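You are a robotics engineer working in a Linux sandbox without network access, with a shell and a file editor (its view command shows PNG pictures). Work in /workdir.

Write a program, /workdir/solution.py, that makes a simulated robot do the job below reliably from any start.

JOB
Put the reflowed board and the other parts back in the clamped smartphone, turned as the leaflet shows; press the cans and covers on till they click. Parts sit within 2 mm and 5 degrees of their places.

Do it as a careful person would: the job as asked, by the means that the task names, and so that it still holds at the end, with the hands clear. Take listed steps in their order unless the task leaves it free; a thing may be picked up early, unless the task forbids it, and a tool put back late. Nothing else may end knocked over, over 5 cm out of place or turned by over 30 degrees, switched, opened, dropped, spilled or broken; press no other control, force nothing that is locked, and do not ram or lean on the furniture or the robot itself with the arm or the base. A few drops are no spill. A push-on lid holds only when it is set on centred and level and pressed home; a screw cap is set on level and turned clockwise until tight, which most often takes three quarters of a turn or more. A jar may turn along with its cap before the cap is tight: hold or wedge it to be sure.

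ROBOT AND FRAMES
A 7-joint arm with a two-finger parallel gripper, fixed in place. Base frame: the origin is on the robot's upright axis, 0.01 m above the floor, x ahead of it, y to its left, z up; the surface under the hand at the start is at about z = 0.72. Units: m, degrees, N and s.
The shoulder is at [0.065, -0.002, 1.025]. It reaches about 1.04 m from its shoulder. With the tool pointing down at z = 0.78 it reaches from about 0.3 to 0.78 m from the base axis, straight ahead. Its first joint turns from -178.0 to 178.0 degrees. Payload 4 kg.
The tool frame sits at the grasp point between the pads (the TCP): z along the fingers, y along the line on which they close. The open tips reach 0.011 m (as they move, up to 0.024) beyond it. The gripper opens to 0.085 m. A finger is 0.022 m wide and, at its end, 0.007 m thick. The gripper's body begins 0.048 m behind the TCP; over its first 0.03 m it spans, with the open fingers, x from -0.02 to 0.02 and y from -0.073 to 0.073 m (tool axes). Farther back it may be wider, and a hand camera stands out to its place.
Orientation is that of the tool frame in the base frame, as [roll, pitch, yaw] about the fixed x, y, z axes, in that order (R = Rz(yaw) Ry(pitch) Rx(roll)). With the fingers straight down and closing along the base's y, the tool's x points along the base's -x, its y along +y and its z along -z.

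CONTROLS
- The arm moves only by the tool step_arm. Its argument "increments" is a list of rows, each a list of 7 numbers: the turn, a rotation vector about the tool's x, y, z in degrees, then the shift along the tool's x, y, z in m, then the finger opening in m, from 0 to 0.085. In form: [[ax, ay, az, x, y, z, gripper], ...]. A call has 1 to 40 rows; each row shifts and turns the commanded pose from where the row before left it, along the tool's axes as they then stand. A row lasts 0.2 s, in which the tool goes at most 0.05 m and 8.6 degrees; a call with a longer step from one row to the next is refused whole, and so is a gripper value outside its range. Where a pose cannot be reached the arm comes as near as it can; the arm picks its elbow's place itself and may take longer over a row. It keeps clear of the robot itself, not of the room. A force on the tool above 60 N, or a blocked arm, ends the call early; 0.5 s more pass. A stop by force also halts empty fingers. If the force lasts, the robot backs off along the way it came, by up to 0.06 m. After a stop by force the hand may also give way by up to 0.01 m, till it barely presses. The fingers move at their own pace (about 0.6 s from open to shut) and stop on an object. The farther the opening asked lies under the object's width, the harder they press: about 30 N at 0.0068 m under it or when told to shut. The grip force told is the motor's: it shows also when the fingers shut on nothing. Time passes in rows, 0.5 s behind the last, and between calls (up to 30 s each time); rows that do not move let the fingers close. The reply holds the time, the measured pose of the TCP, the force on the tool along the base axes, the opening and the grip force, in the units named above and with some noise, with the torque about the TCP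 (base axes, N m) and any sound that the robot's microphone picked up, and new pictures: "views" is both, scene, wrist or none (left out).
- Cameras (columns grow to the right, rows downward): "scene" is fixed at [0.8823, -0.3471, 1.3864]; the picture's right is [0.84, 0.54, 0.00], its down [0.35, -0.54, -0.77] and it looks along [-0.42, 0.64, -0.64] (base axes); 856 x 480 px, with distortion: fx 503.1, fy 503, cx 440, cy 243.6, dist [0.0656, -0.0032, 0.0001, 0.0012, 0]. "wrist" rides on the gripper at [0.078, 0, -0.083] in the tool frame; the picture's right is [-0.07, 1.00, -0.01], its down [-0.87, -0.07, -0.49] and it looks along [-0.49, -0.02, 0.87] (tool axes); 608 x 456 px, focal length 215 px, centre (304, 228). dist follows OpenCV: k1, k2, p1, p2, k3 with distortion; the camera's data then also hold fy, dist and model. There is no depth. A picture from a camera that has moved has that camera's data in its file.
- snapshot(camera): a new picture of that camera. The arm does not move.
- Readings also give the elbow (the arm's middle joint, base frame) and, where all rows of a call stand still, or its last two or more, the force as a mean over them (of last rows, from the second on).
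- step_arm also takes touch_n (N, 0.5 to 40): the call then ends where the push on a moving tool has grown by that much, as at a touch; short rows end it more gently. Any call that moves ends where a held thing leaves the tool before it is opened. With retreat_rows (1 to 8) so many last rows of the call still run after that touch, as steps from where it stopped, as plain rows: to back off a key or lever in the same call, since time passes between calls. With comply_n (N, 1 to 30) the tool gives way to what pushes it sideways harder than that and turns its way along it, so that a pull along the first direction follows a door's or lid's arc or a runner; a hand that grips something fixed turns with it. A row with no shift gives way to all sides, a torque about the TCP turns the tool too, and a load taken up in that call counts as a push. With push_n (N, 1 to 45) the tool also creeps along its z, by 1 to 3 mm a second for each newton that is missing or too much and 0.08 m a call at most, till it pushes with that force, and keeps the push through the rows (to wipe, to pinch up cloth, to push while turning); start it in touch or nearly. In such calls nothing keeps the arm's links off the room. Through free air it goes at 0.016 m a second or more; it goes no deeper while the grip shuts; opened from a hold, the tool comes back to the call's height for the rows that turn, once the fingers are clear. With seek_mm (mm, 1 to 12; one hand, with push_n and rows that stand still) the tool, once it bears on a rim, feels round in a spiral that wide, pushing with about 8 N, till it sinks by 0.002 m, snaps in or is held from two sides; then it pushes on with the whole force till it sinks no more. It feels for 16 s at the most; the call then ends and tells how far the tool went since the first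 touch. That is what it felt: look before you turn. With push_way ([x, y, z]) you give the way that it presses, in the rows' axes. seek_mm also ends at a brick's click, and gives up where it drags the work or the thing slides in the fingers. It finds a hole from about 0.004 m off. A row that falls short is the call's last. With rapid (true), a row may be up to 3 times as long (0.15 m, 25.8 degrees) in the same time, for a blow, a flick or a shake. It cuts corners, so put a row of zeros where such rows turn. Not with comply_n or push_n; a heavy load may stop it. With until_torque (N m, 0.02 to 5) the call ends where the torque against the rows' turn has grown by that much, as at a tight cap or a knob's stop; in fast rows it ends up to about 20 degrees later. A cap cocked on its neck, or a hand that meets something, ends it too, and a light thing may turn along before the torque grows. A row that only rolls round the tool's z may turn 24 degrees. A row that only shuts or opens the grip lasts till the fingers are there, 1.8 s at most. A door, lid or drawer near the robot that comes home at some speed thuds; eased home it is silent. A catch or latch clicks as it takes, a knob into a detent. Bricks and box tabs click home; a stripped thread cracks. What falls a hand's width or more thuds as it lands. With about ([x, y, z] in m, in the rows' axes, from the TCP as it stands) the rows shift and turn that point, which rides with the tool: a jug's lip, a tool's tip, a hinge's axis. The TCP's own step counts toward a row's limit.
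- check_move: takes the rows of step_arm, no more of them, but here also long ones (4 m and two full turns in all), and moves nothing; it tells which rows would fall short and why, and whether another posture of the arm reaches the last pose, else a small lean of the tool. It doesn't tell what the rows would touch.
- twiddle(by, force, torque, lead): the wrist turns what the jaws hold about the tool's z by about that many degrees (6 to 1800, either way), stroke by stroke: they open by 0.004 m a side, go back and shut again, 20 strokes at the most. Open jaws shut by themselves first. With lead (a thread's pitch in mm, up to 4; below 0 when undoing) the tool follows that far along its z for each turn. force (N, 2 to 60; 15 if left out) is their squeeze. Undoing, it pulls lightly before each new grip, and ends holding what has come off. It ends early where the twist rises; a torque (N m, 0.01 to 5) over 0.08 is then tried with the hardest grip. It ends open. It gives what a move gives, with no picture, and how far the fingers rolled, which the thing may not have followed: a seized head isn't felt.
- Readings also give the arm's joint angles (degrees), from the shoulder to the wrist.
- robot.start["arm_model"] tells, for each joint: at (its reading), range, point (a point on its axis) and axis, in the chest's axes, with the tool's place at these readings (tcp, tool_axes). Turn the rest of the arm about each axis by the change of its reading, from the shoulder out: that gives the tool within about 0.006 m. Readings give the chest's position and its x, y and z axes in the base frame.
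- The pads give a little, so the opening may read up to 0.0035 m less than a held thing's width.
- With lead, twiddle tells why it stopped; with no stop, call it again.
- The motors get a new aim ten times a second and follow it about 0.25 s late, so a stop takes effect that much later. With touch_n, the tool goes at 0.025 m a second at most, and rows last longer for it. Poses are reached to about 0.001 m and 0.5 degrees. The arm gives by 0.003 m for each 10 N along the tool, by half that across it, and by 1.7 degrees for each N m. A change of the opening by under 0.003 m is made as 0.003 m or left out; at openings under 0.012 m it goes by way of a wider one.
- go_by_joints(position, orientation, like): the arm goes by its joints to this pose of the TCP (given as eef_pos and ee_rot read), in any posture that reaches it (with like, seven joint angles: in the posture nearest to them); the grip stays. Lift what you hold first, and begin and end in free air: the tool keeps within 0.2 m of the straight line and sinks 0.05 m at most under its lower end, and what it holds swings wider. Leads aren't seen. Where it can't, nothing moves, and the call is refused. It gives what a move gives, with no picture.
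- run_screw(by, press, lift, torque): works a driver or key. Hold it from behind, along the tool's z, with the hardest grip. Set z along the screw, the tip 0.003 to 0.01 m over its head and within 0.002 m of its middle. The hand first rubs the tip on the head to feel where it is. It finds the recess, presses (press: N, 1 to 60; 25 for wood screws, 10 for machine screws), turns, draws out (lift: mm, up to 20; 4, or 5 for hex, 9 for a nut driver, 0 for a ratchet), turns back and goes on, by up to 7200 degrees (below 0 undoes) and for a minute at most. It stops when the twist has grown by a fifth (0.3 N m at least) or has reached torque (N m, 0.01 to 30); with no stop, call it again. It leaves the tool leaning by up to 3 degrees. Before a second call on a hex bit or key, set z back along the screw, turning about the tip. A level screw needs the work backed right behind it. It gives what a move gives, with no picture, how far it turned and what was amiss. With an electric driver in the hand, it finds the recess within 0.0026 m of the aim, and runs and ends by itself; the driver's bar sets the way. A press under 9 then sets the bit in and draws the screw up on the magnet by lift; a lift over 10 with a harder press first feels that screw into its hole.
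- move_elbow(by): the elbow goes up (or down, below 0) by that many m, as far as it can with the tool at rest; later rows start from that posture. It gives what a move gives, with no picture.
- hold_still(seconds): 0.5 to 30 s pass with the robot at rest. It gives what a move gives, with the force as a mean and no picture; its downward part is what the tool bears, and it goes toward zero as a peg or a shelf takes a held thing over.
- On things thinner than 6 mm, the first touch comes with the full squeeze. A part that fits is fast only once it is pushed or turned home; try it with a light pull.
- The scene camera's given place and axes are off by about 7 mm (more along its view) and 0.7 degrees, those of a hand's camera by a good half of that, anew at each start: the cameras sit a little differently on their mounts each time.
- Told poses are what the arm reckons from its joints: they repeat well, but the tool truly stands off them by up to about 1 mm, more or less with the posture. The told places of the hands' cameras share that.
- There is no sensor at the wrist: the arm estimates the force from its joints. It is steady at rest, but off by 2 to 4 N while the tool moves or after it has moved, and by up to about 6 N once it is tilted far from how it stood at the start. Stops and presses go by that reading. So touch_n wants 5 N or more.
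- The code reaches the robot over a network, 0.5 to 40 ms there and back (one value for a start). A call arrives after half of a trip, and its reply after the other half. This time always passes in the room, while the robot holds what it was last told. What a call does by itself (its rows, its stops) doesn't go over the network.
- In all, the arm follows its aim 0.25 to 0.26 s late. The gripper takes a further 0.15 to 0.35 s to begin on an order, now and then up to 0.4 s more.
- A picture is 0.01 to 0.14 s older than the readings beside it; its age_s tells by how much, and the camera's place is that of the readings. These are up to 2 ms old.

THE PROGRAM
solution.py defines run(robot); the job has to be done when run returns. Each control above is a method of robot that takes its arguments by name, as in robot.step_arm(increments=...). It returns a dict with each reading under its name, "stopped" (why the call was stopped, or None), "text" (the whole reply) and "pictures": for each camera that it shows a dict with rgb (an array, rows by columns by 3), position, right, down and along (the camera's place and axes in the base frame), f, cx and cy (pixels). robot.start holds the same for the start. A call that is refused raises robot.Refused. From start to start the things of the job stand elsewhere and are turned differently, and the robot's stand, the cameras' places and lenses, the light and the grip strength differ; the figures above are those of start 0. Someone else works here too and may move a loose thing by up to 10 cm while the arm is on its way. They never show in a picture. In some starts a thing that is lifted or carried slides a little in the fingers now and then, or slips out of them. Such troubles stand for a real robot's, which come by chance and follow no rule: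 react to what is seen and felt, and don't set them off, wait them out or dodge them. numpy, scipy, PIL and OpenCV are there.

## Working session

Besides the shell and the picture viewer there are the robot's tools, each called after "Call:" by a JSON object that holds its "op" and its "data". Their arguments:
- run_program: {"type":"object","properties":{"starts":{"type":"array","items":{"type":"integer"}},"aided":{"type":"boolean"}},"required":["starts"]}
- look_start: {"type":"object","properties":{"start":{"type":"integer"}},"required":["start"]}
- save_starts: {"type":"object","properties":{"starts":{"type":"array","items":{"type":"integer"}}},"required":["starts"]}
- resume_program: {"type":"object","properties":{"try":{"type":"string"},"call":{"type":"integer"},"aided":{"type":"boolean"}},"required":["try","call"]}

Start 0 reads:
time: 0.0
eef_pos: [0.2024, 0.4355, 0.972]
ee_rot: [179.9, 0.0, -180.0]
force: [0.0, 0.0, 0.0]
wrist_torque: [0.0, 0.0, 0.0]
finger_gap: 0.0853
grasp_force: 0.0
joint angles: [70.5, 24.0, -1.8, 90.0, 0.8, 65.9, 107.6]
elbow: [0.122, 0.1588, 1.4088]
chest position: [0.0001, 0.0001, 1.0248]
chest axes: [[1.0, 0.0003, 0.0], [-0.0003, 1.0, 0.0], [0.0, 0.0, 1.0]]
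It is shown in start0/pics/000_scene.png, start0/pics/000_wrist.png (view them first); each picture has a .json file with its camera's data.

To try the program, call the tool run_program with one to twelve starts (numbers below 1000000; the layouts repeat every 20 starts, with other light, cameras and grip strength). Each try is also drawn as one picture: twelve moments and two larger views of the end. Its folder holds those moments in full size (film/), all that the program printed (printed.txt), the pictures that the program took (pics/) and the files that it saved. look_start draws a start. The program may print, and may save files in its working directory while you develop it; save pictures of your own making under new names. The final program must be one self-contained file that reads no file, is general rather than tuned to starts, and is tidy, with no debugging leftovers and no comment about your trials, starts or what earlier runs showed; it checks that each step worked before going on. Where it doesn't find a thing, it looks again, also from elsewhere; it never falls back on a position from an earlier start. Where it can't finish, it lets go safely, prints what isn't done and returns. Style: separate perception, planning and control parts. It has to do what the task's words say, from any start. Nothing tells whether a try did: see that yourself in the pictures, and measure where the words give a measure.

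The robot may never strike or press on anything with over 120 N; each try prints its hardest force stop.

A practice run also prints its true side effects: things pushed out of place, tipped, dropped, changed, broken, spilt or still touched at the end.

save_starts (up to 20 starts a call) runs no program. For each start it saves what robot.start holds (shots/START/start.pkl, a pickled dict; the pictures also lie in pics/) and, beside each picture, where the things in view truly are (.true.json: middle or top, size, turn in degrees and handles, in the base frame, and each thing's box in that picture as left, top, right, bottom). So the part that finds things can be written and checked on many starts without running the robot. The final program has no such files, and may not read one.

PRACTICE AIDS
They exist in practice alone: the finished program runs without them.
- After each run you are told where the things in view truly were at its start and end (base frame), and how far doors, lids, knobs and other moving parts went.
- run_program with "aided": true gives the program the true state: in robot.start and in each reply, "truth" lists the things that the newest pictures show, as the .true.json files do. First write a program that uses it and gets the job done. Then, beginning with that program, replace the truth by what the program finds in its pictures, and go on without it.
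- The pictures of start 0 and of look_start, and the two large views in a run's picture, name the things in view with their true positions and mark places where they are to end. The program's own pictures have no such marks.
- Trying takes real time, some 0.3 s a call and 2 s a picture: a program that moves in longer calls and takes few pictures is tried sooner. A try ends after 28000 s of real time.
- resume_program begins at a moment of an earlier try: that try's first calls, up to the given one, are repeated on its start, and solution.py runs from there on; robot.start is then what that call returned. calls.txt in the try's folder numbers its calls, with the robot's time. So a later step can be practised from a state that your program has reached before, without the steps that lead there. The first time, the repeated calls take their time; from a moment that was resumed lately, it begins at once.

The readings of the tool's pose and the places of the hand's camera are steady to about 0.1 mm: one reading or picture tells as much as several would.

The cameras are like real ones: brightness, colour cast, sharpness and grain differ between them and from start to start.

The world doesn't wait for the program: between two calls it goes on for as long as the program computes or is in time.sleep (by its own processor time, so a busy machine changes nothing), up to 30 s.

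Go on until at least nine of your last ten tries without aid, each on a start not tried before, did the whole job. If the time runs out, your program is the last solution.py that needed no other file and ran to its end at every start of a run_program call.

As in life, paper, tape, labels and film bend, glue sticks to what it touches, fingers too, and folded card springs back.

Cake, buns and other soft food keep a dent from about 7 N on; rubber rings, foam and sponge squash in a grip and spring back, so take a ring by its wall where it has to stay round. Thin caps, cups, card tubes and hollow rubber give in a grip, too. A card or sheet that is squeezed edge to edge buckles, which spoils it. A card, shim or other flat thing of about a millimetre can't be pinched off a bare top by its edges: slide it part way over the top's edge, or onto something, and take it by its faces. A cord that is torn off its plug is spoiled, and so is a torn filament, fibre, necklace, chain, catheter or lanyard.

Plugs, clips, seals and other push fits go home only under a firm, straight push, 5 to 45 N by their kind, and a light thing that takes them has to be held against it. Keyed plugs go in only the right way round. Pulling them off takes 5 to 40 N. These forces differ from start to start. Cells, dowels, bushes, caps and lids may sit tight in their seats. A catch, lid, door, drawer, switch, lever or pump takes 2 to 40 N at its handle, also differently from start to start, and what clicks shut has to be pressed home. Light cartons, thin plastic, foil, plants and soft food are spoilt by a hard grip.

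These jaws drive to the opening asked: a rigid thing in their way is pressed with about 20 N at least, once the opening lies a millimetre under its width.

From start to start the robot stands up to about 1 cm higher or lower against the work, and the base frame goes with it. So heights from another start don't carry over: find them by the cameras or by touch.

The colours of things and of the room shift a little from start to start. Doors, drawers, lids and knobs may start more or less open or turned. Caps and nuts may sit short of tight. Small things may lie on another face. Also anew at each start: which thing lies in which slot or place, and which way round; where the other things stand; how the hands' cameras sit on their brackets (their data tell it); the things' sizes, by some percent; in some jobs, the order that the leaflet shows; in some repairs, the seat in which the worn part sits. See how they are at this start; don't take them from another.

```bash
cd /workdir; ls -laR . | head -50; cat start0/pics/*.json; nproc; free -g; python3 -c "import cv2, numpy, scipy; print(cv2.__version__, numpy.__version__, scipy.__version__)"
```

```text
.:
total 16
drwxr-xr-x  4 agent agent 4096 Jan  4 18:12 .
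drwxr-xr-x 22 root  root  4096 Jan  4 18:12 ..
drwxr-xr-x  2 agent agent 4096 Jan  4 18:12 pics
drwxr-xr-x  3 agent agent 4096 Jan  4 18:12 start0

./pics:
total 8
drwxr-xr-x 2 agent agent 4096 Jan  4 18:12 .
drwxr-xr-x 4 agent agent 4096 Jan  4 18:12 ..

./start0:
total 12
drwxr-xr-x 3 agent agent 4096 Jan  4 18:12 .
drwxr-xr-x 4 agent agent 4096 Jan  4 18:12 ..
drwxr-xr-x 2 agent agent 4096 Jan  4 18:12 pics

./start0/pics:
total 952
drwxr-xr-x 2 agent agent   4096 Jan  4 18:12 .
drwxr-xr-x 3 agent agent   4096 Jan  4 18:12 ..
-rw-r--r-- 1 agent agent    274 Jan  1  1970 000_scene.json
-rw-r--r-- 1 agent agent 536618 Jan  1  1970 000_scene.png
-rw-r--r-- 1 agent agent    198 Jan  1  1970 000_wrist.json
-rw-r--r-- 1 agent agent 414331 Jan  1  1970 000_wrist.png
{"position": [0.8823, -0.3471, 1.3864], "right": [0.84, 0.5426, 0.0], "down": [0.3479, -0.5387, -0.7673], "along": [-0.4163, 0.6446, -0.6412], "f": 503.1, "cx": 440.0, "cy": 243.6, "fy": 503.0, "dist": [0.0656, -0.0032, 0.0001, 0.0012, 0], "model": "radial", "age_s": 0.032}{"position": [0.1235, 0.4365, 1.0558], "right": [0.0704, 0.9975, 0.0116], "down": [0.8669, -0.0668, 0.4941], "along": [0.4937, -0.0248, -0.8693], "f": 214.7, "cx": 304.0, "cy": 228.0, "age_s": 0.04}2
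               total        used        free      shared  buff/cache   available
Mem:               3           0           3           0           0           3
Swap:              0           0           0
4.12.0 2.3.5 1.16.1
```

View /workdir/start0/pics/000_scene.png

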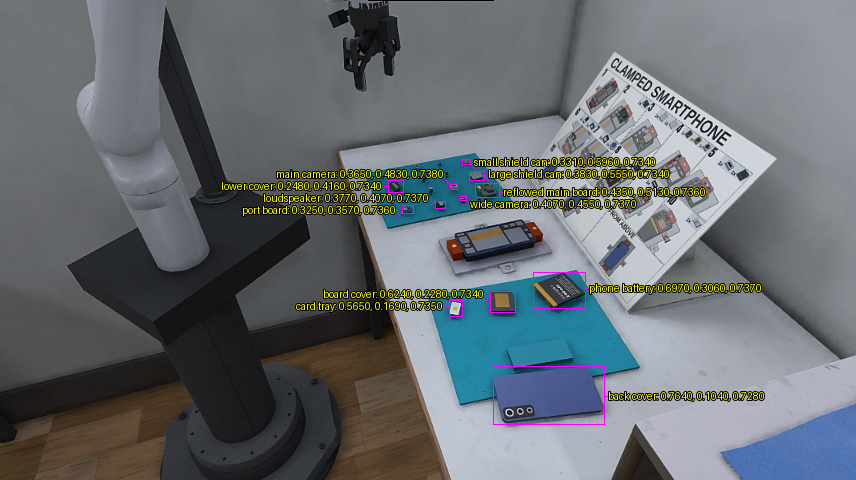

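View /workdir/start0/pics/000_wrist.png

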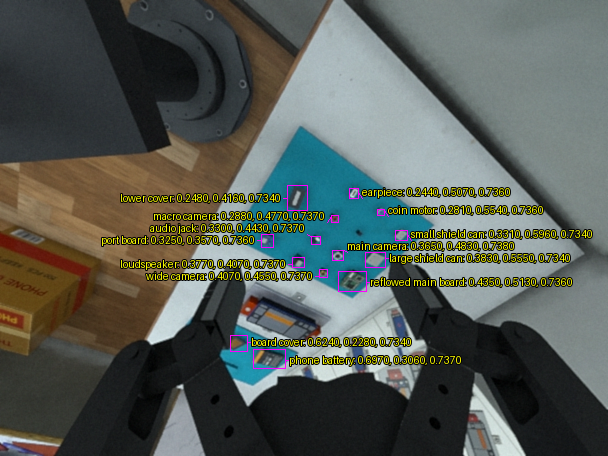

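Call:
{"op": "save_starts", "data": {"starts": [0,1,2,3,4,5,6,7,8,9,10,11,12,13,14,15,16,17,18,19]}}

```text
shots/0: start.pkl, pics/000_scene.true.json, pics/000_wrist.true.json
shots/1: start.pkl, pics/000_scene.true.json, pics/000_wrist.true.json
shots/2: start.pkl, pics/000_scene.true.json, pics/000_wrist.true.json
shots/3: start.pkl, pics/000_scene.true.json, pics/000_wrist.true.json
shots/4: start.pkl, pics/000_scene.true.json, pics/000_wrist.true.json
shots/5: start.pkl, pics/000_scene.true.json, pics/000_wrist.true.json
shots/6: start.pkl, pics/000_scene.true.json, pics/000_wrist.true.json
shots/7: start.pkl, pics/000_scene.true.json, pics/000_wrist.true.json
shots/8: start.pkl, pics/000_scene.true.json, pics/000_wrist.true.json
shots/9: start.pkl, pics/000_scene.true.json, pics/000_wrist.true.json
shots/10: start.pkl, pics/000_scene.true.json, pics/000_wrist.true.json
shots/11: start.pkl, pics/000_scene.true.json, pics/000_wrist.true.json
shots/12: start.pkl, pics/000_scene.true.json, pics/000_wrist.true.json
shots/13: start.pkl, pics/000_scene.true.json, pics/000_wrist.true.json
shots/14: start.pkl, pics/000_scene.true.json, pics/000_wrist.true.json
shots/15: start.pkl, pics/000_scene.true.json, pics/000_wrist.true.json
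shots/16: start.pkl, pics/000_scene.true.json, pics/000_wrist.true.json
shots/17: start.pkl, pics/000_scene.true.json, pics/000_wrist.true.json
shots/18: start.pkl, pics/000_scene.true.json, pics/000_wrist.true.json
shots/19: start.pkl, pics/000_scene.true.json, pics/000_wrist.true.json
```

Call:
{"op": "look_start", "data": {"start": 1}}

```text
time: 0.0
eef_pos: [0.5085, 0.0318, 1.0143]
ee_rot: [179.9, 0.0, -180.0]
force: [0.0, 0.0, 0.0]
wrist_torque: [0.0, 0.0, 0.0]
finger_gap: 0.0851
grasp_force: 0.1
joint angles: [-31.1, 31.3, -57.1, 85.2, 26.4, 77.9, 152.2]
elbow: [0.239, -0.1181, 1.3871]
chest position: [-0.0, -0.0001, 1.0246]
chest axes: [[1.0, 0.0002, 0.0], [-0.0002, 1.0, 0.0], [0.0, 0.0, 1.0]]
pictures: runs/002_start1/pics/000_scene.png, runs/002_start1/pics/000_wrist.png
```

```bash
cd /workdir; ls -R shots/0; cat shots/0/pics/000_scene.true.json; echo; cat shots/0/pics/000_wrist.true.json; python3 -c "
import pickle
d=pickle.load(open('shots/0/start.pkl','rb'))
for k,v in d.items():
    if k!='pictures': print(k,v)
for k,v in d['pictures'].items():
    print(k,{a:(b if a!='rgb' else b.shape) for a,b in v.items()})
"; pip list 2>/dev/null; which gcc g++ cc clang
```

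```text
shots/0:
pics
start.pkl

shots/0/pics:
000_scene.json
000_scene.png
000_scene.true.json
000_wrist.json
000_wrist.png
000_wrist.true.json
{"time_s": 0.0, "things": [{"name": "reflowed main board", "centre": [0.435, 0.513, 0.736], "size": [0.045, 0.037, 0.004], "yaw": -33.0, "tilt": 0, "foot_top_z": [0.734, 0.738], "box": [475, 183, 499, 197]}, {"name": "main camera", "centre": [0.365, 0.483, 0.738], "size": [0.014, 0.014, 0.007], "yaw": 130.0, "tilt": 0, "foot_top_z": [0.734, 0.741], "box": [450, 184, 457, 189]}, {"name": "wide camera", "centre": [0.407, 0.455, 0.737], "size": [0.011, 0.011, 0.006], "yaw": -39.0, "tilt": 0, "foot_top_z": [0.734, 0.74], "box": [460, 196, 466, 200]}, {"name": "macro camera", "centre": [0.288, 0.477, 0.737], "size": [0.009, 0.009, 0.006], "yaw": -34.0, "tilt": 0, "foot_top_z": [0.734, 0.74]}, {"name": "earpiece", "centre": [0.244, 0.507, 0.736], "size": [0.014, 0.007, 0.004], "yaw": -30.0, "tilt": 0, "foot_top_z": [0.734, 0.738]}, {"name": "coin motor", "centre": [0.281, 0.554, 0.736], "size": [0.01, 0.01, 0.004], "yaw": 124.0, "tilt": 0, "foot_top_z": [0.734, 0.738]}, {"name": "audio jack", "centre": [0.33, 0.443, 0.737], "size": [0.007, 0.015, 0.004], "yaw": -140.0, "tilt": 0, "foot_top_z": [0.734, 0.739]}, {"name": "loudspeaker", "centre": [0.377, 0.407, 0.737], "size": [0.017, 0.017, 0.004], "yaw": 145.0, "tilt": 0, "foot_top_z": [0.734, 0.739], "box": [435, 201, 445, 208]}, {"name": "port board", "centre": [0.325, 0.357, 0.736], "size": [0.022, 0.017, 0.004], "yaw": -27.0, "tilt": 0, "foot_top_z": [0.734, 0.738], "box": [402, 205, 413, 213]}, {"name": "phone battery", "centre": [0.697, 0.306, 0.737], "size": [0.06, 0.068, 0.005], "yaw": 150.0, "tilt": 0, "foot_top_z": [0.734, 0.739], "box": [533, 272, 585, 308]}, {"name": "card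 tray", "centre": [0.565, 0.169, 0.735], "size": [0.03, 0.019, 0.003], "yaw": 111.0, "tilt": 0, "foot_top_z": [0.734, 0.737], "box": [449, 300, 462, 316]}, {"name": "large shield can", "centre": [0.383, 0.555, 0.734], "size": [0.025, 0.027, 0.002], "yaw": 147.0, "tilt": 0, "foot_top_z": [0.733, 0.735], "box": [469, 171, 484, 180]}, {"name": "small shield can", "centre": [0.331, 0.596, 0.734], "size": [0.013, 0.017, 0.002], "yaw": -126.0, "tilt": 0, "foot_top_z": [0.733, 0.735], "box": [462, 159, 470, 164]}, {"name": "board cover", "centre": [0.624, 0.228, 0.734], "size": [0.048, 0.041, 0.003], "yaw": 122.0, "tilt": 0, "foot_top_z": [0.732, 0.735], "box": [490, 291, 515, 312]}, {"name": "lower cover", "centre": [0.248, 0.416, 0.734], "size": [0.036, 0.021, 0.003], "yaw": -25.0, "tilt": 0, "foot_top_z": [0.732, 0.735], "box": [388, 180, 403, 192]}, {"name": "back cover", "centre": [0.764, 0.104, 0.728], "size": [0.071, 0.15, 0.008], "yaw": 131.0, "tilt": 5, "foot_top_z": [0.72, 0.736], "box": [493, 366, 604, 424]}]}
{"time_s": 0.0, "things": [{"name": "reflowed main board", "centre": [0.435, 0.513, 0.736], "size": [0.045, 0.037, 0.004], "yaw": -33.0, "tilt": 0, "foot_top_z": [0.734, 0.738], "box": [338, 271, 366, 291]}, {"name": "main camera", "centre": [0.365, 0.483, 0.738], "size": [0.014, 0.014, 0.007], "yaw": 130.0, "tilt": 0, "foot_top_z": [0.734, 0.741], "box": [332, 250, 343, 260]}, {"name": "wide camera", "centre": [0.407, 0.455, 0.737], "size": [0.011, 0.011, 0.006], "yaw": -39.0, "tilt": 0, "foot_top_z": [0.734, 0.74], "box": [319, 269, 327, 277]}, {"name": "macro camera", "centre": [0.288, 0.477, 0.737], "size": [0.009, 0.009, 0.006], "yaw": -34.0, "tilt": 0, "foot_top_z": [0.734, 0.74], "box": [331, 215, 338, 222]}, {"name": "earpiece", "centre": [0.244, 0.507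, 0.736], "size": [0.014, 0.007, 0.004], "yaw": -30.0, "tilt": 0, "foot_top_z": [0.734, 0.738], "box": [349, 188, 358, 198]}, {"name": "coin motor", "centre": [0.281, 0.554, 0.736], "size": [0.01, 0.01, 0.004], "yaw": 124.0, "tilt": 0, "foot_top_z": [0.734, 0.738], "box": [377, 209, 384, 215]}, {"name": "audio jack", "centre": [0.33, 0.443, 0.737], "size": [0.007, 0.015, 0.004], "yaw": -140.0, "tilt": 0, "foot_top_z": [0.734, 0.739], "box": [311, 236, 320, 244]}, {"name": "loudspeaker", "centre": [0.377, 0.407, 0.737], "size": [0.017, 0.017, 0.004], "yaw": 145.0, "tilt": 0, "foot_top_z": [0.734, 0.739], "box": [292, 257, 304, 267]}, {"name": "port board", "centre": [0.325, 0.357, 0.736], "size": [0.022, 0.017, 0.004], "yaw": -27.0, "tilt": 0, "foot_top_z": [0.734, 0.738], "box": [261, 234, 273, 247]}, {"name": "phone battery", "centre": [0.697, 0.306, 0.737], "size": [0.06, 0.068, 0.005], "yaw": 150.0, "tilt": 0, "foot_top_z": [0.734, 0.739], "box": [253, 349, 285, 368]}, {"name": "card tray", "centre": [0.565, 0.169, 0.735], "size": [0.03, 0.019, 0.003], "yaw": 111.0, "tilt": 0, "foot_top_z": [0.734, 0.737]}, {"name": "large shield can", "centre": [0.383, 0.555, 0.734], "size": [0.025, 0.027, 0.002], "yaw": 147.0, "tilt": 0, "foot_top_z": [0.733, 0.735], "box": [365, 252, 385, 267]}, {"name": "small shield can", "centre": [0.331, 0.596, 0.734], "size": [0.013, 0.017, 0.002], "yaw": -126.0, "tilt": 0, "foot_top_z": [0.733, 0.735], "box": [395, 230, 407, 240]}, {"name": "board cover", "centre": [0.624, 0.228, 0.734], "size": [0.048, 0.041, 0.003], "yaw": 122.0, "tilt": 0, "foot_top_z": [0.732, 0.735], "box": [230, 335, 247, 351]}, {"name": "lower cover", "centre": [0.248, 0.416, 0.734], "size": [0.036, 0.021, 0.003], "yaw": -25.0, "tilt": 0, "foot_top_z": [0.732, 0.735],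 "box": [287, 185, 307, 210]}, {"name": "back cover", "centre": [0.764, 0.104, 0.728], "size": [0.071, 0.15, 0.008], "yaw": 131.0, "tilt": 5, "foot_top_z": [0.72, 0.736]}]}stopped None
text time: 0.0
eef_pos: [0.2024, 0.4355, 0.972]
ee_rot: [179.9, 0.0, -180.0]
force: [0.0, 0.0, 0.0]
wrist_torque: [0.0, 0.0, 0.0]
finger_gap: 0.0853
grasp_force: 0.0
joint angles: [70.5, 24.0, -1.8, 90.0, 0.8, 65.9, 107.6]
elbow: [0.122, 0.1588, 1.4088]
chest position: [0.0001, 0.0001, 1.0248]
chest axes: [[1.0, 0.0003, 0.0], [-0.0003, 1.0, 0.0], [0.0, 0.0, 1.0]]
time 0.0
eef_pos [0.2024, 0.4355, 0.972]
ee_rot [179.9, 0.0, -180.0]
force [0.0, 0.0, 0.0]
wrist_torque [0.0, 0.0, 0.0]
finger_gap 0.0853
grasp_force 0.0
joint angles [70.5, 24.0, -1.8, 90.0, 0.8, 65.9, 107.6]
elbow [0.122, 0.1588, 1.4088]
chest position [0.0001, 0.0001, 1.0248]
chest axes [[1.0, 0.0003, 0.0], [-0.0003, 1.0, 0.0], [0.0, 0.0, 1.0]]
arm_model {'at': [70.48, 23.99, -1.77, 90.04, 0.79, 65.91, 107.58], 'range': [[-175.0, 175.0], [-126.0, 126.0], [-175.0, 175.0], [2.0, 145.0], [-175.0, 175.0], [-117.0, 117.0], [-175.0, 175.0]], 'point': [[0.06, 0.0, -0.1284], [0.0651, -0.0018, 0.0], [0.0996, 0.0767, 0.1922], [0.1222, 0.1593, 0.3845], [0.1736, 0.3427, 0.2998], [0.2026, 0.435, 0.2566], [0.2025, 0.4353, 0.0892]], 'axis': [[0.0, 0.0, 1.0], [-0.9426, 0.3341, 0.0], [-0.1358, -0.3832, -0.9136], [-0.9516, 0.3072, 0.0126], [-0.2758, -0.8708, 0.407], [-0.9533, 0.3019, -0.0001], [-0.0005, -0.0012, 1.0]], 'slides': [False, False, False, False, False, False, False], 'tcp': [0.2026, 0.4355, -0.0529], 'tool_axes': [[-1.0, -0.0001, -0.0005], [-0.0001, 1.0, 0.0012], [0.0005, 0.0012, -1.0]]}
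scene {'position': array([ 0.8823, -0.3471,  1.3864]), 'right': array([0.84  , 0.5426, 0.    ]), 'down': array([ 0.3479, -0.5387, -0.7673]), 'along': array([-0.4163,  0.6446, -0.6412]), 'f': 503.1, 'cx': 440.0, 'cy': 243.6, 'fy': 503.0, 'dist': array([ 0.0656, -0.0032,  0.0001,  0.0012,  0.    ]), 'model': 'radial', 'age_s': 0.032, 'rgb': (480, 856, 3)}
wrist {'position': array([0.1235, 0.4365, 1.0558]), 'right': array([0.0704, 0.9975, 0.0116]), 'down': array([ 0.8669, -0.0668,  0.4941]), 'along': array([ 0.4937, -0.0248, -0.8693]), 'f': 214.7, 'cx': 304.0, 'cy': 228.0, 'age_s': 0.04, 'rgb': (456, 608, 3)}which: no gcc in (/usr/local/sbin:/usr/local/bin:/usr/sbin:/usr/bin:/sbin:/bin)
which: no g++ in (/usr/local/sbin:/usr/local/bin:/usr/sbin:/usr/bin:/sbin:/bin)
which: no cc in (/usr/local/sbin:/usr/local/bin:/usr/sbin:/usr/bin:/sbin:/bin)
which: no clang in (/usr/local/sbin:/usr/local/bin:/usr/sbin:/usr/bin:/sbin:/bin)
```

View /workdir/runs/002_start1/pics/000_scene.png

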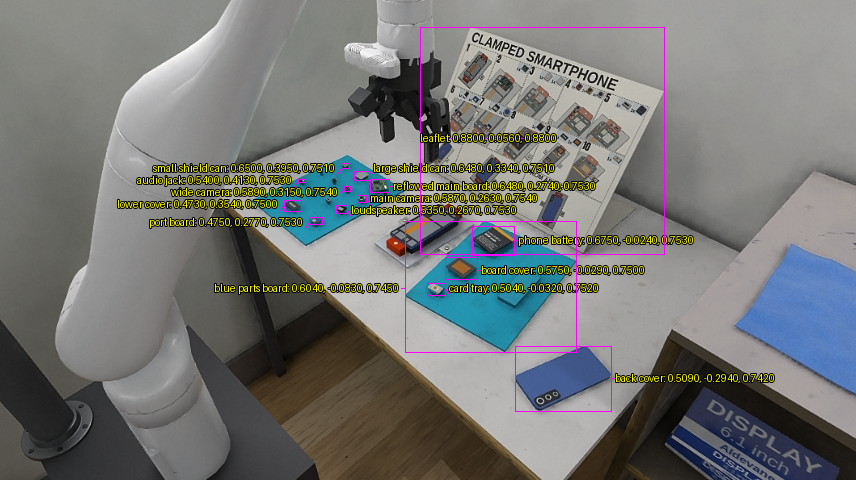

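View /workdir/runs/002_start1/pics/000_wrist.png

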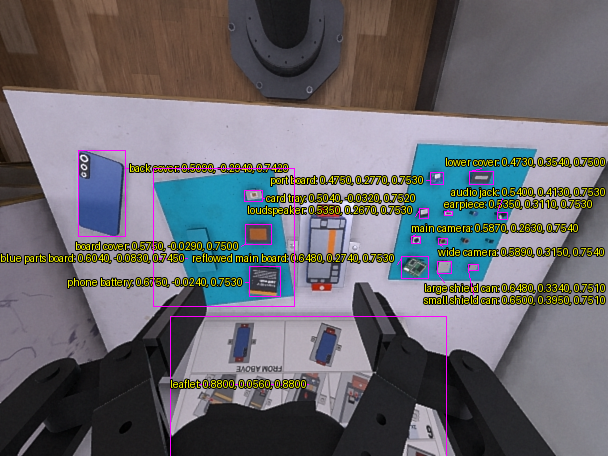

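```bash
cd /workdir; mkdir -p tmp; cat > tmp/mont.py <<'E'
import cv2, numpy as np, sys
def mont(ims, cols, scale=1.0):
    ims=[cv2.resize(i,None,fx=scale,fy=scale,interpolation=cv2.INTER_AREA if scale<1 else cv2.INTER_CUBIC) for i in ims]
    h=max(i.shape[0] for i in ims); w=max(i.shape[1] for i in ims)
    rows=(len(ims)+cols-1)//cols
    out=np.zeros((rows*h,cols*w,3),np.uint8)
    for k,i in enumerate(ims):
        if i.ndim==2: i=cv2.cvtColor(i,cv2.COLOR_GRAY2BGR)
        out[(k//cols)*h:(k//cols)*h+i.shape[0],(k%cols)*w:(k%cols)*w+i.shape[1]]=i
    return out
if __name__=='__main__':
    out=sys.argv[1]; cols=int(sys.argv[2]); sc=float(sys.argv[3])
    cv2.imwrite(out,mont([cv2.imread(f) for f in sys.argv[4:]],cols,sc))
E
python3 tmp/mont.py tmp/scenes_a.png 3 0.75 $(for i in 0 1 2 3 4 5 6 7 8; do echo shots/$i/pics/000_scene.png; done)
python3 tmp/mont.py tmp/scenes_b.png 3 0.75 $(for i in 9 10 11 12 13 14 15 16 17 18 19; do echo shots/$i/pics/000_scene.png; done)
python3 - <<'E'
import json,pickle
names={}
for s in range(20):
    T={}
    for c in ['scene','wrist']:
        for t in json.load(open(f'shots/{s}/pics/000_{c}.true.json'))['things']:
            T[t['name']]=t
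    for n,t in T.items(): names.setdefault(n,[]).append((s,t))
for n,l in names.items():
    print(n,len(l))
for n in names:
    if n in ['back cover'] or len(names[n])<15:
        for s,t in names[n]: print(s,{k:v for k,v in t.items() if k!='box'})
E
```

```text
reflowed main board 20
main camera 20
wide camera 19
macro camera 12
earpiece 14
coin motor 11
audio jack 16
loudspeaker 20
port board 20
phone battery 20
card tray 20
large shield can 20
small shield can 20
board cover 20
lower cover 20
back cover 14
blue parts board 9
leaflet 2
selfie camera 7
0 {'name': 'macro camera', 'centre': [0.288, 0.477, 0.737], 'size': [0.009, 0.009, 0.006], 'yaw': -34.0, 'tilt': 0, 'foot_top_z': [0.734, 0.74]}
2 {'name': 'macro camera', 'centre': [0.364, 0.383, 0.753], 'size': [0.009, 0.009, 0.005], 'yaw': -63.0, 'tilt': 0, 'foot_top_z': [0.75, 0.755]}
4 {'name': 'macro camera', 'centre': [0.247, 0.443, 0.752], 'size': [0.008, 0.008, 0.005], 'yaw': 102.0, 'tilt': 0, 'foot_top_z': [0.749, 0.754]}
6 {'name': 'macro camera', 'centre': [0.357, 0.55, 0.751], 'size': [0.008, 0.008, 0.005], 'yaw': -34.0, 'tilt': 0, 'foot_top_z': [0.748, 0.753]}
7 {'name': 'macro camera', 'centre': [0.514, 0.003, 0.755], 'size': [0.009, 0.009, 0.005], 'yaw': -103.0, 'tilt': 0, 'foot_top_z': [0.752, 0.758]}
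8 {'name': 'macro camera', 'centre': [0.551, 0.042, 0.748], 'size': [0.008, 0.008, 0.005], 'yaw': -103.0, 'tilt': 0, 'foot_top_z': [0.745, 0.751]}
11 {'name': 'macro camera', 'centre': [0.267, 0.453, 0.737], 'size': [0.009, 0.009, 0.006], 'yaw': 95.0, 'tilt': 0, 'foot_top_z': [0.734, 0.74]}
12 {'name': 'macro camera', 'centre': [0.406, 0.528, 0.756], 'size': [0.009, 0.009, 0.006], 'yaw': -44.0, 'tilt': 0, 'foot_top_z': [0.753, 0.759]}
15 {'name': 'macro camera', 'centre': [0.563, 0.386, 0.742], 'size': [0.009, 0.009, 0.005], 'yaw': -150.0, 'tilt': 0, 'foot_top_z': [0.74, 0.745]}
17 {'name': 'macro camera', 'centre': [0.382, 0.521, 0.75], 'size': [0.009, 0.009, 0.005], 'yaw': 157.0, 'tilt': 0, 'foot_top_z': [0.747, 0.752]}
18 {'name': 'macro camera', 'centre': [0.375, 0.521, 0.749], 'size': [0.009, 0.009, 0.005], 'yaw': -52.0, 'tilt': 0, 'foot_top_z': [0.746, 0.752]}
19 {'name': 'macro camera', 'centre': [0.271, 0.553, 0.755], 'size': [0.009, 0.009, 0.006], 'yaw': 136.0, 'tilt': 0, 'foot_top_z': [0.753, 0.758]}
0 {'name': 'earpiece', 'centre': [0.244, 0.507, 0.736], 'size': [0.014, 0.007, 0.004], 'yaw': -30.0, 'tilt': 0, 'foot_top_z': [0.734, 0.738]}
1 {'name': 'earpiece', 'centre': [0.535, 0.311, 0.753], 'size': [0.013, 0.006, 0.004], 'yaw': 88.0, 'tilt': 0, 'foot_top_z': [0.751, 0.755]}
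2 {'name': 'earpiece', 'centre': [0.286, 0.371, 0.752], 'size': [0.013, 0.007, 0.004], 'yaw': -31.0, 'tilt': 0, 'foot_top_z': [0.75, 0.754]}
3 {'name': 'earpiece', 'centre': [0.251, 0.519, 0.745], 'size': [0.014, 0.007, 0.004], 'yaw': -46.0, 'tilt': 0, 'foot_top_z': [0.743, 0.747]}
4 {'name': 'earpiece', 'centre': [0.238, 0.377, 0.751], 'size': [0.012, 0.006, 0.004], 'yaw': -50.0, 'tilt': 0, 'foot_top_z': [0.749, 0.753]}
6 {'name': 'earpiece', 'centre': [0.291, 0.524, 0.75], 'size': [0.013, 0.006, 0.004], 'yaw': -10.0, 'tilt': 0, 'foot_top_z': [0.748, 0.752]}
7 {'name': 'earpiece', 'centre': [0.462, 0.06, 0.754], 'size': [0.013, 0.007, 0.004], 'yaw': -87.0, 'tilt': 0, 'foot_top_z': [0.752, 0.756]}
8 {'name': 'earpiece', 'centre': [0.491, 0.135, 0.747], 'size': [0.013, 0.006, 0.004], 'yaw': -78.0, 'tilt': 0, 'foot_top_z': [0.745, 0.749]}
10 {'name': 'earpiece', 'centre': [0.588, 0.392, 0.75], 'size': [0.014, 0.007, 0.004], 'yaw': 90.0, 'tilt': 0, 'foot_top_z': [0.748, 0.752]}
11 {'name': 'earpiece', 'centre': [0.256, 0.501, 0.736], 'size': [0.014, 0.007, 0.004], 'yaw': -69.0, 'tilt': 0, 'foot_top_z': [0.734, 0.738]}
12 {'name': 'earpiece', 'centre': [0.328, 0.512, 0.755], 'size': [0.014, 0.007, 0.004], 'yaw': -28.0, 'tilt': 0, 'foot_top_z': [0.753, 0.757]}
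17 {'name': 'earpiece', 'centre': [0.265, 0.505, 0.749], 'size': [0.013, 0.007, 0.004], 'yaw': -14.0, 'tilt': 0, 'foot_top_z': [0.747, 0.751]}
18 {'name': 'earpiece', 'centre': [0.303, 0.517, 0.748], 'size': [0.013, 0.007, 0.004], 'yaw': -16.0, 'tilt': 0, 'foot_top_z': [0.746, 0.75]}
19 {'name': 'earpiece', 'centre': [0.195, 0.536, 0.755], 'size': [0.014, 0.007, 0.004], 'yaw': 118.0, 'tilt': 0, 'foot_top_z': [0.753, 0.757]}
0 {'name': 'coin motor', 'centre': [0.281, 0.554, 0.736], 'size': [0.01, 0.01, 0.004], 'yaw': 124.0, 'tilt': 0, 'foot_top_z': [0.734, 0.738]}
2 {'name': 'coin motor', 'centre': [0.325, 0.338, 0.752], 'size': [0.009, 0.009, 0.004], 'yaw': -39.0, 'tilt': 0, 'foot_top_z': [0.75, 0.754]}
4 {'name': 'coin motor', 'centre': [0.216, 0.482, 0.751], 'size': [0.008, 0.008, 0.003], 'yaw': -26.0, 'tilt': 0, 'foot_top_z': [0.749, 0.753]}
6 {'name': 'coin motor', 'centre': [0.313, 0.572, 0.75], 'size': [0.009, 0.009, 0.004], 'yaw': 162.0, 'tilt': 0, 'foot_top_z': [0.748, 0.752]}
7 {'name': 'coin motor', 'centre': [0.457, 0.009, 0.754], 'size': [0.009, 0.009, 0.004], 'yaw': -95.0, 'tilt': 0, 'foot_top_z': [0.752, 0.756]}
8 {'name': 'coin motor', 'centre': [0.547, 0.09, 0.747], 'size': [0.009, 0.009, 0.003], 'yaw': -76.0, 'tilt': 0, 'foot_top_z': [0.745, 0.749]}
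11 {'name': 'coin motor', 'centre': [0.324, 0.463, 0.736], 'size': [0.01, 0.01, 0.004], 'yaw': 122.0, 'tilt': 0, 'foot_top_z': [0.734, 0.738]}
12 {'name': 'coin motor', 'centre': [0.371, 0.48, 0.755], 'size': [0.01, 0.01, 0.004], 'yaw': 144.0, 'tilt': 0, 'foot_top_z': [0.753, 0.757]}
17 {'name': 'coin motor', 'centre': [0.286, 0.557, 0.749], 'size': [0.009, 0.009, 0.004], 'yaw': -7.0, 'tilt': 0, 'foot_top_z': [0.747, 0.751]}
18 {'name': 'coin motor', 'centre': [0.339, 0.557, 0.748], 'size': [0.009, 0.009, 0.004], 'yaw': 131.0, 'tilt': 0, 'foot_top_z': [0.746, 0.75]}
19 {'name': 'coin motor', 'centre': [0.235, 0.505, 0.755], 'size': [0.01, 0.01, 0.004], 'yaw': -36.0, 'tilt': 0, 'foot_top_z': [0.753, 0.756]}
0 {'name': 'back cover', 'centre': [0.764, 0.104, 0.728], 'size': [0.071, 0.15, 0.008], 'yaw': 131.0, 'tilt': 5, 'foot_top_z': [0.72, 0.736]}
1 {'name': 'back cover', 'centre': [0.509, -0.294, 0.742], 'size': [0.064, 0.137, 0.007], 'yaw': 70.0, 'tilt': 0, 'foot_top_z': [0.738, 0.746]}
3 {'name': 'back cover', 'centre': [0.609, 0.052, 0.736], 'size': [0.069, 0.147, 0.008], 'yaw': 52.0, 'tilt': 4, 'foot_top_z': [0.729, 0.743]}
4 {'name': 'back cover', 'centre': [0.682, 0.011, 0.744], 'size': [0.061, 0.13, 0.007], 'yaw': -15.0, 'tilt': 3, 'foot_top_z': [0.737, 0.751]}
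5 {'name': 'back cover', 'centre': [0.796, 0.013, 0.744], 'size': [0.064, 0.136, 0.007], 'yaw': 89.0, 'tilt': 4, 'foot_top_z': [0.737, 0.751]}
7 {'name': 'back cover', 'centre': [0.461, -0.585, 0.746], 'size': [0.068, 0.144, 0.008], 'yaw': -111.0, 'tilt': 4, 'foot_top_z': [0.739, 0.753]}
8 {'name': 'back cover', 'centre': [0.371, -0.418, 0.741], 'size': [0.064, 0.136, 0.007], 'yaw': 1.0, 'tilt': 0, 'foot_top_z': [0.738, 0.745]}
9 {'name': 'back cover', 'centre': [0.685, -0.219, 0.741], 'size': [0.069, 0.146, 0.008], 'yaw': 102.0, 'tilt': 6, 'foot_top_z': [0.732, 0.749]}
10 {'name': 'back cover', 'centre': [0.628, -0.313, 0.741], 'size': [0.07, 0.148, 0.008], 'yaw': 102.0, 'tilt': 3, 'foot_top_z': [0.734, 0.748]}
11 {'name': 'back cover', 'centre': [0.539, -0.063, 0.73], 'size': [0.07, 0.148, 0.008], 'yaw': -40.0, 'tilt': 4, 'foot_top_z': [0.721, 0.739]}
13 {'name': 'back cover', 'centre': [0.584, -0.588, 0.743], 'size': [0.067, 0.142, 0.008], 'yaw': -153.0, 'tilt': 2, 'foot_top_z': [0.736, 0.75]}
14 {'name': 'back cover', 'centre': [0.477, -0.424, 0.745], 'size': [0.061, 0.13, 0.007], 'yaw': -114.0, 'tilt': 3, 'foot_top_z': [0.738, 0.753]}
15 {'name': 'back cover', 'centre': [0.646, -0.152, 0.734], 'size': [0.068, 0.144, 0.008], 'yaw': -74.0, 'tilt': 5, 'foot_top_z': [0.726, 0.742]}
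16 {'name': 'back cover', 'centre': [0.827, 0.093, 0.741], 'size': [0.066, 0.139, 0.007], 'yaw': -14.0, 'tilt': 3, 'foot_top_z': [0.734, 0.747]}
1 {'name': 'blue parts board', 'centre': [0.604, -0.083, 0.745], 'size': [0.205, 0.263, 0.013], 'yaw': -83.0, 'tilt': 0, 'foot_top_z': [0.738, 0.751]}
3 {'name': 'blue parts board', 'centre': [0.324, 0.481, 0.736], 'size': [0.221, 0.284, 0.014], 'yaw': -44.0, 'tilt': 0, 'foot_top_z': [0.729, 0.743]}
5 {'name': 'blue parts board', 'centre': [0.437, 0.477, 0.743], 'size': [0.203, 0.262, 0.013], 'yaw': -41.0, 'tilt': 0, 'foot_top_z': [0.737, 0.75]}
9 {'name': 'blue parts board', 'centre': [0.555, 0.346, 0.739], 'size': [0.219, 0.282, 0.014], 'yaw': -79.0, 'tilt': 0, 'foot_top_z': [0.732, 0.746]}
10 {'name': 'blue parts board', 'centre': [0.616, -0.158, 0.741], 'size': [0.221, 0.285, 0.014], 'yaw': -94.0, 'tilt': 0, 'foot_top_z': [0.734, 0.748]}
13 {'name': 'blue parts board', 'centre': [0.615, 0.012, 0.743], 'size': [0.213, 0.274, 0.013], 'yaw': -76.0, 'tilt': 0, 'foot_top_z': [0.736, 0.749]}
14 {'name': 'blue parts board', 'centre': [0.62, 0.093, 0.744], 'size': [0.195, 0.251, 0.012], 'yaw': -117.0, 'tilt': 0, 'foot_top_z': [0.738, 0.75]}
15 {'name': 'blue parts board', 'centre': [0.538, 0.422, 0.733], 'size': [0.216, 0.277, 0.013], 'yaw': -111.0, 'tilt': 0, 'foot_top_z': [0.726, 0.74]}
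16 {'name': 'blue parts board', 'centre': [0.357, 0.444, 0.74], 'size': [0.209, 0.269, 0.013], 'yaw': -55.0, 'tilt': 0, 'foot_top_z': [0.734, 0.747]}
1 {'name': 'leaflet', 'centre': [0.88, 0.056, 0.88], 'size': [0.448, 0.205, 0.283], 'yaw': -91.0, 'tilt': 0, 'foot_top_z': [0.738, 1.021]}
14 {'name': 'leaflet', 'centre': [0.905, -0.074, 0.863], 'size': [0.396, 0.182, 0.25], 'yaw': -99.0, 'tilt': 0, 'foot_top_z': [0.738, 0.988]}
2 {'name': 'selfie camera', 'centre': [0.322, 0.417, 0.752], 'size': [0.007, 0.007, 0.004], 'yaw': 108.0, 'tilt': 0, 'foot_top_z': [0.75, 0.754]}
4 {'name': 'selfie camera', 'centre': [0.208, 0.413, 0.751], 'size': [0.007, 0.007, 0.004], 'yaw': -62.0, 'tilt': 0, 'foot_top_z': [0.749, 0.753]}
6 {'name': 'selfie camera', 'centre': [0.333, 0.502, 0.75], 'size': [0.007, 0.007, 0.004], 'yaw': 165.0, 'tilt': 0, 'foot_top_z': [0.748, 0.752]}
12 {'name': 'selfie camera', 'centre': [0.362, 0.559, 0.755], 'size': [0.008, 0.008, 0.004], 'yaw': -39.0, 'tilt': 0, 'foot_top_z': [0.753, 0.757]}
17 {'name': 'selfie camera', 'centre': [0.312, 0.485, 0.749], 'size': [0.007, 0.007, 0.004], 'yaw': -33.0, 'tilt': 0, 'foot_top_z': [0.747, 0.751]}
18 {'name': 'selfie camera', 'centre': [0.336, 0.481, 0.749], 'size': [0.007, 0.007, 0.004], 'yaw': 131.0, 'tilt': 0, 'foot_top_z': [0.746, 0.751]}
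19 {'name': 'selfie camera', 'centre': [0.225, 0.586, 0.755], 'size': [0.007, 0.007, 0.004], 'yaw': -12.0, 'tilt': 0, 'foot_top_z': [0.753, 0.757]}
```

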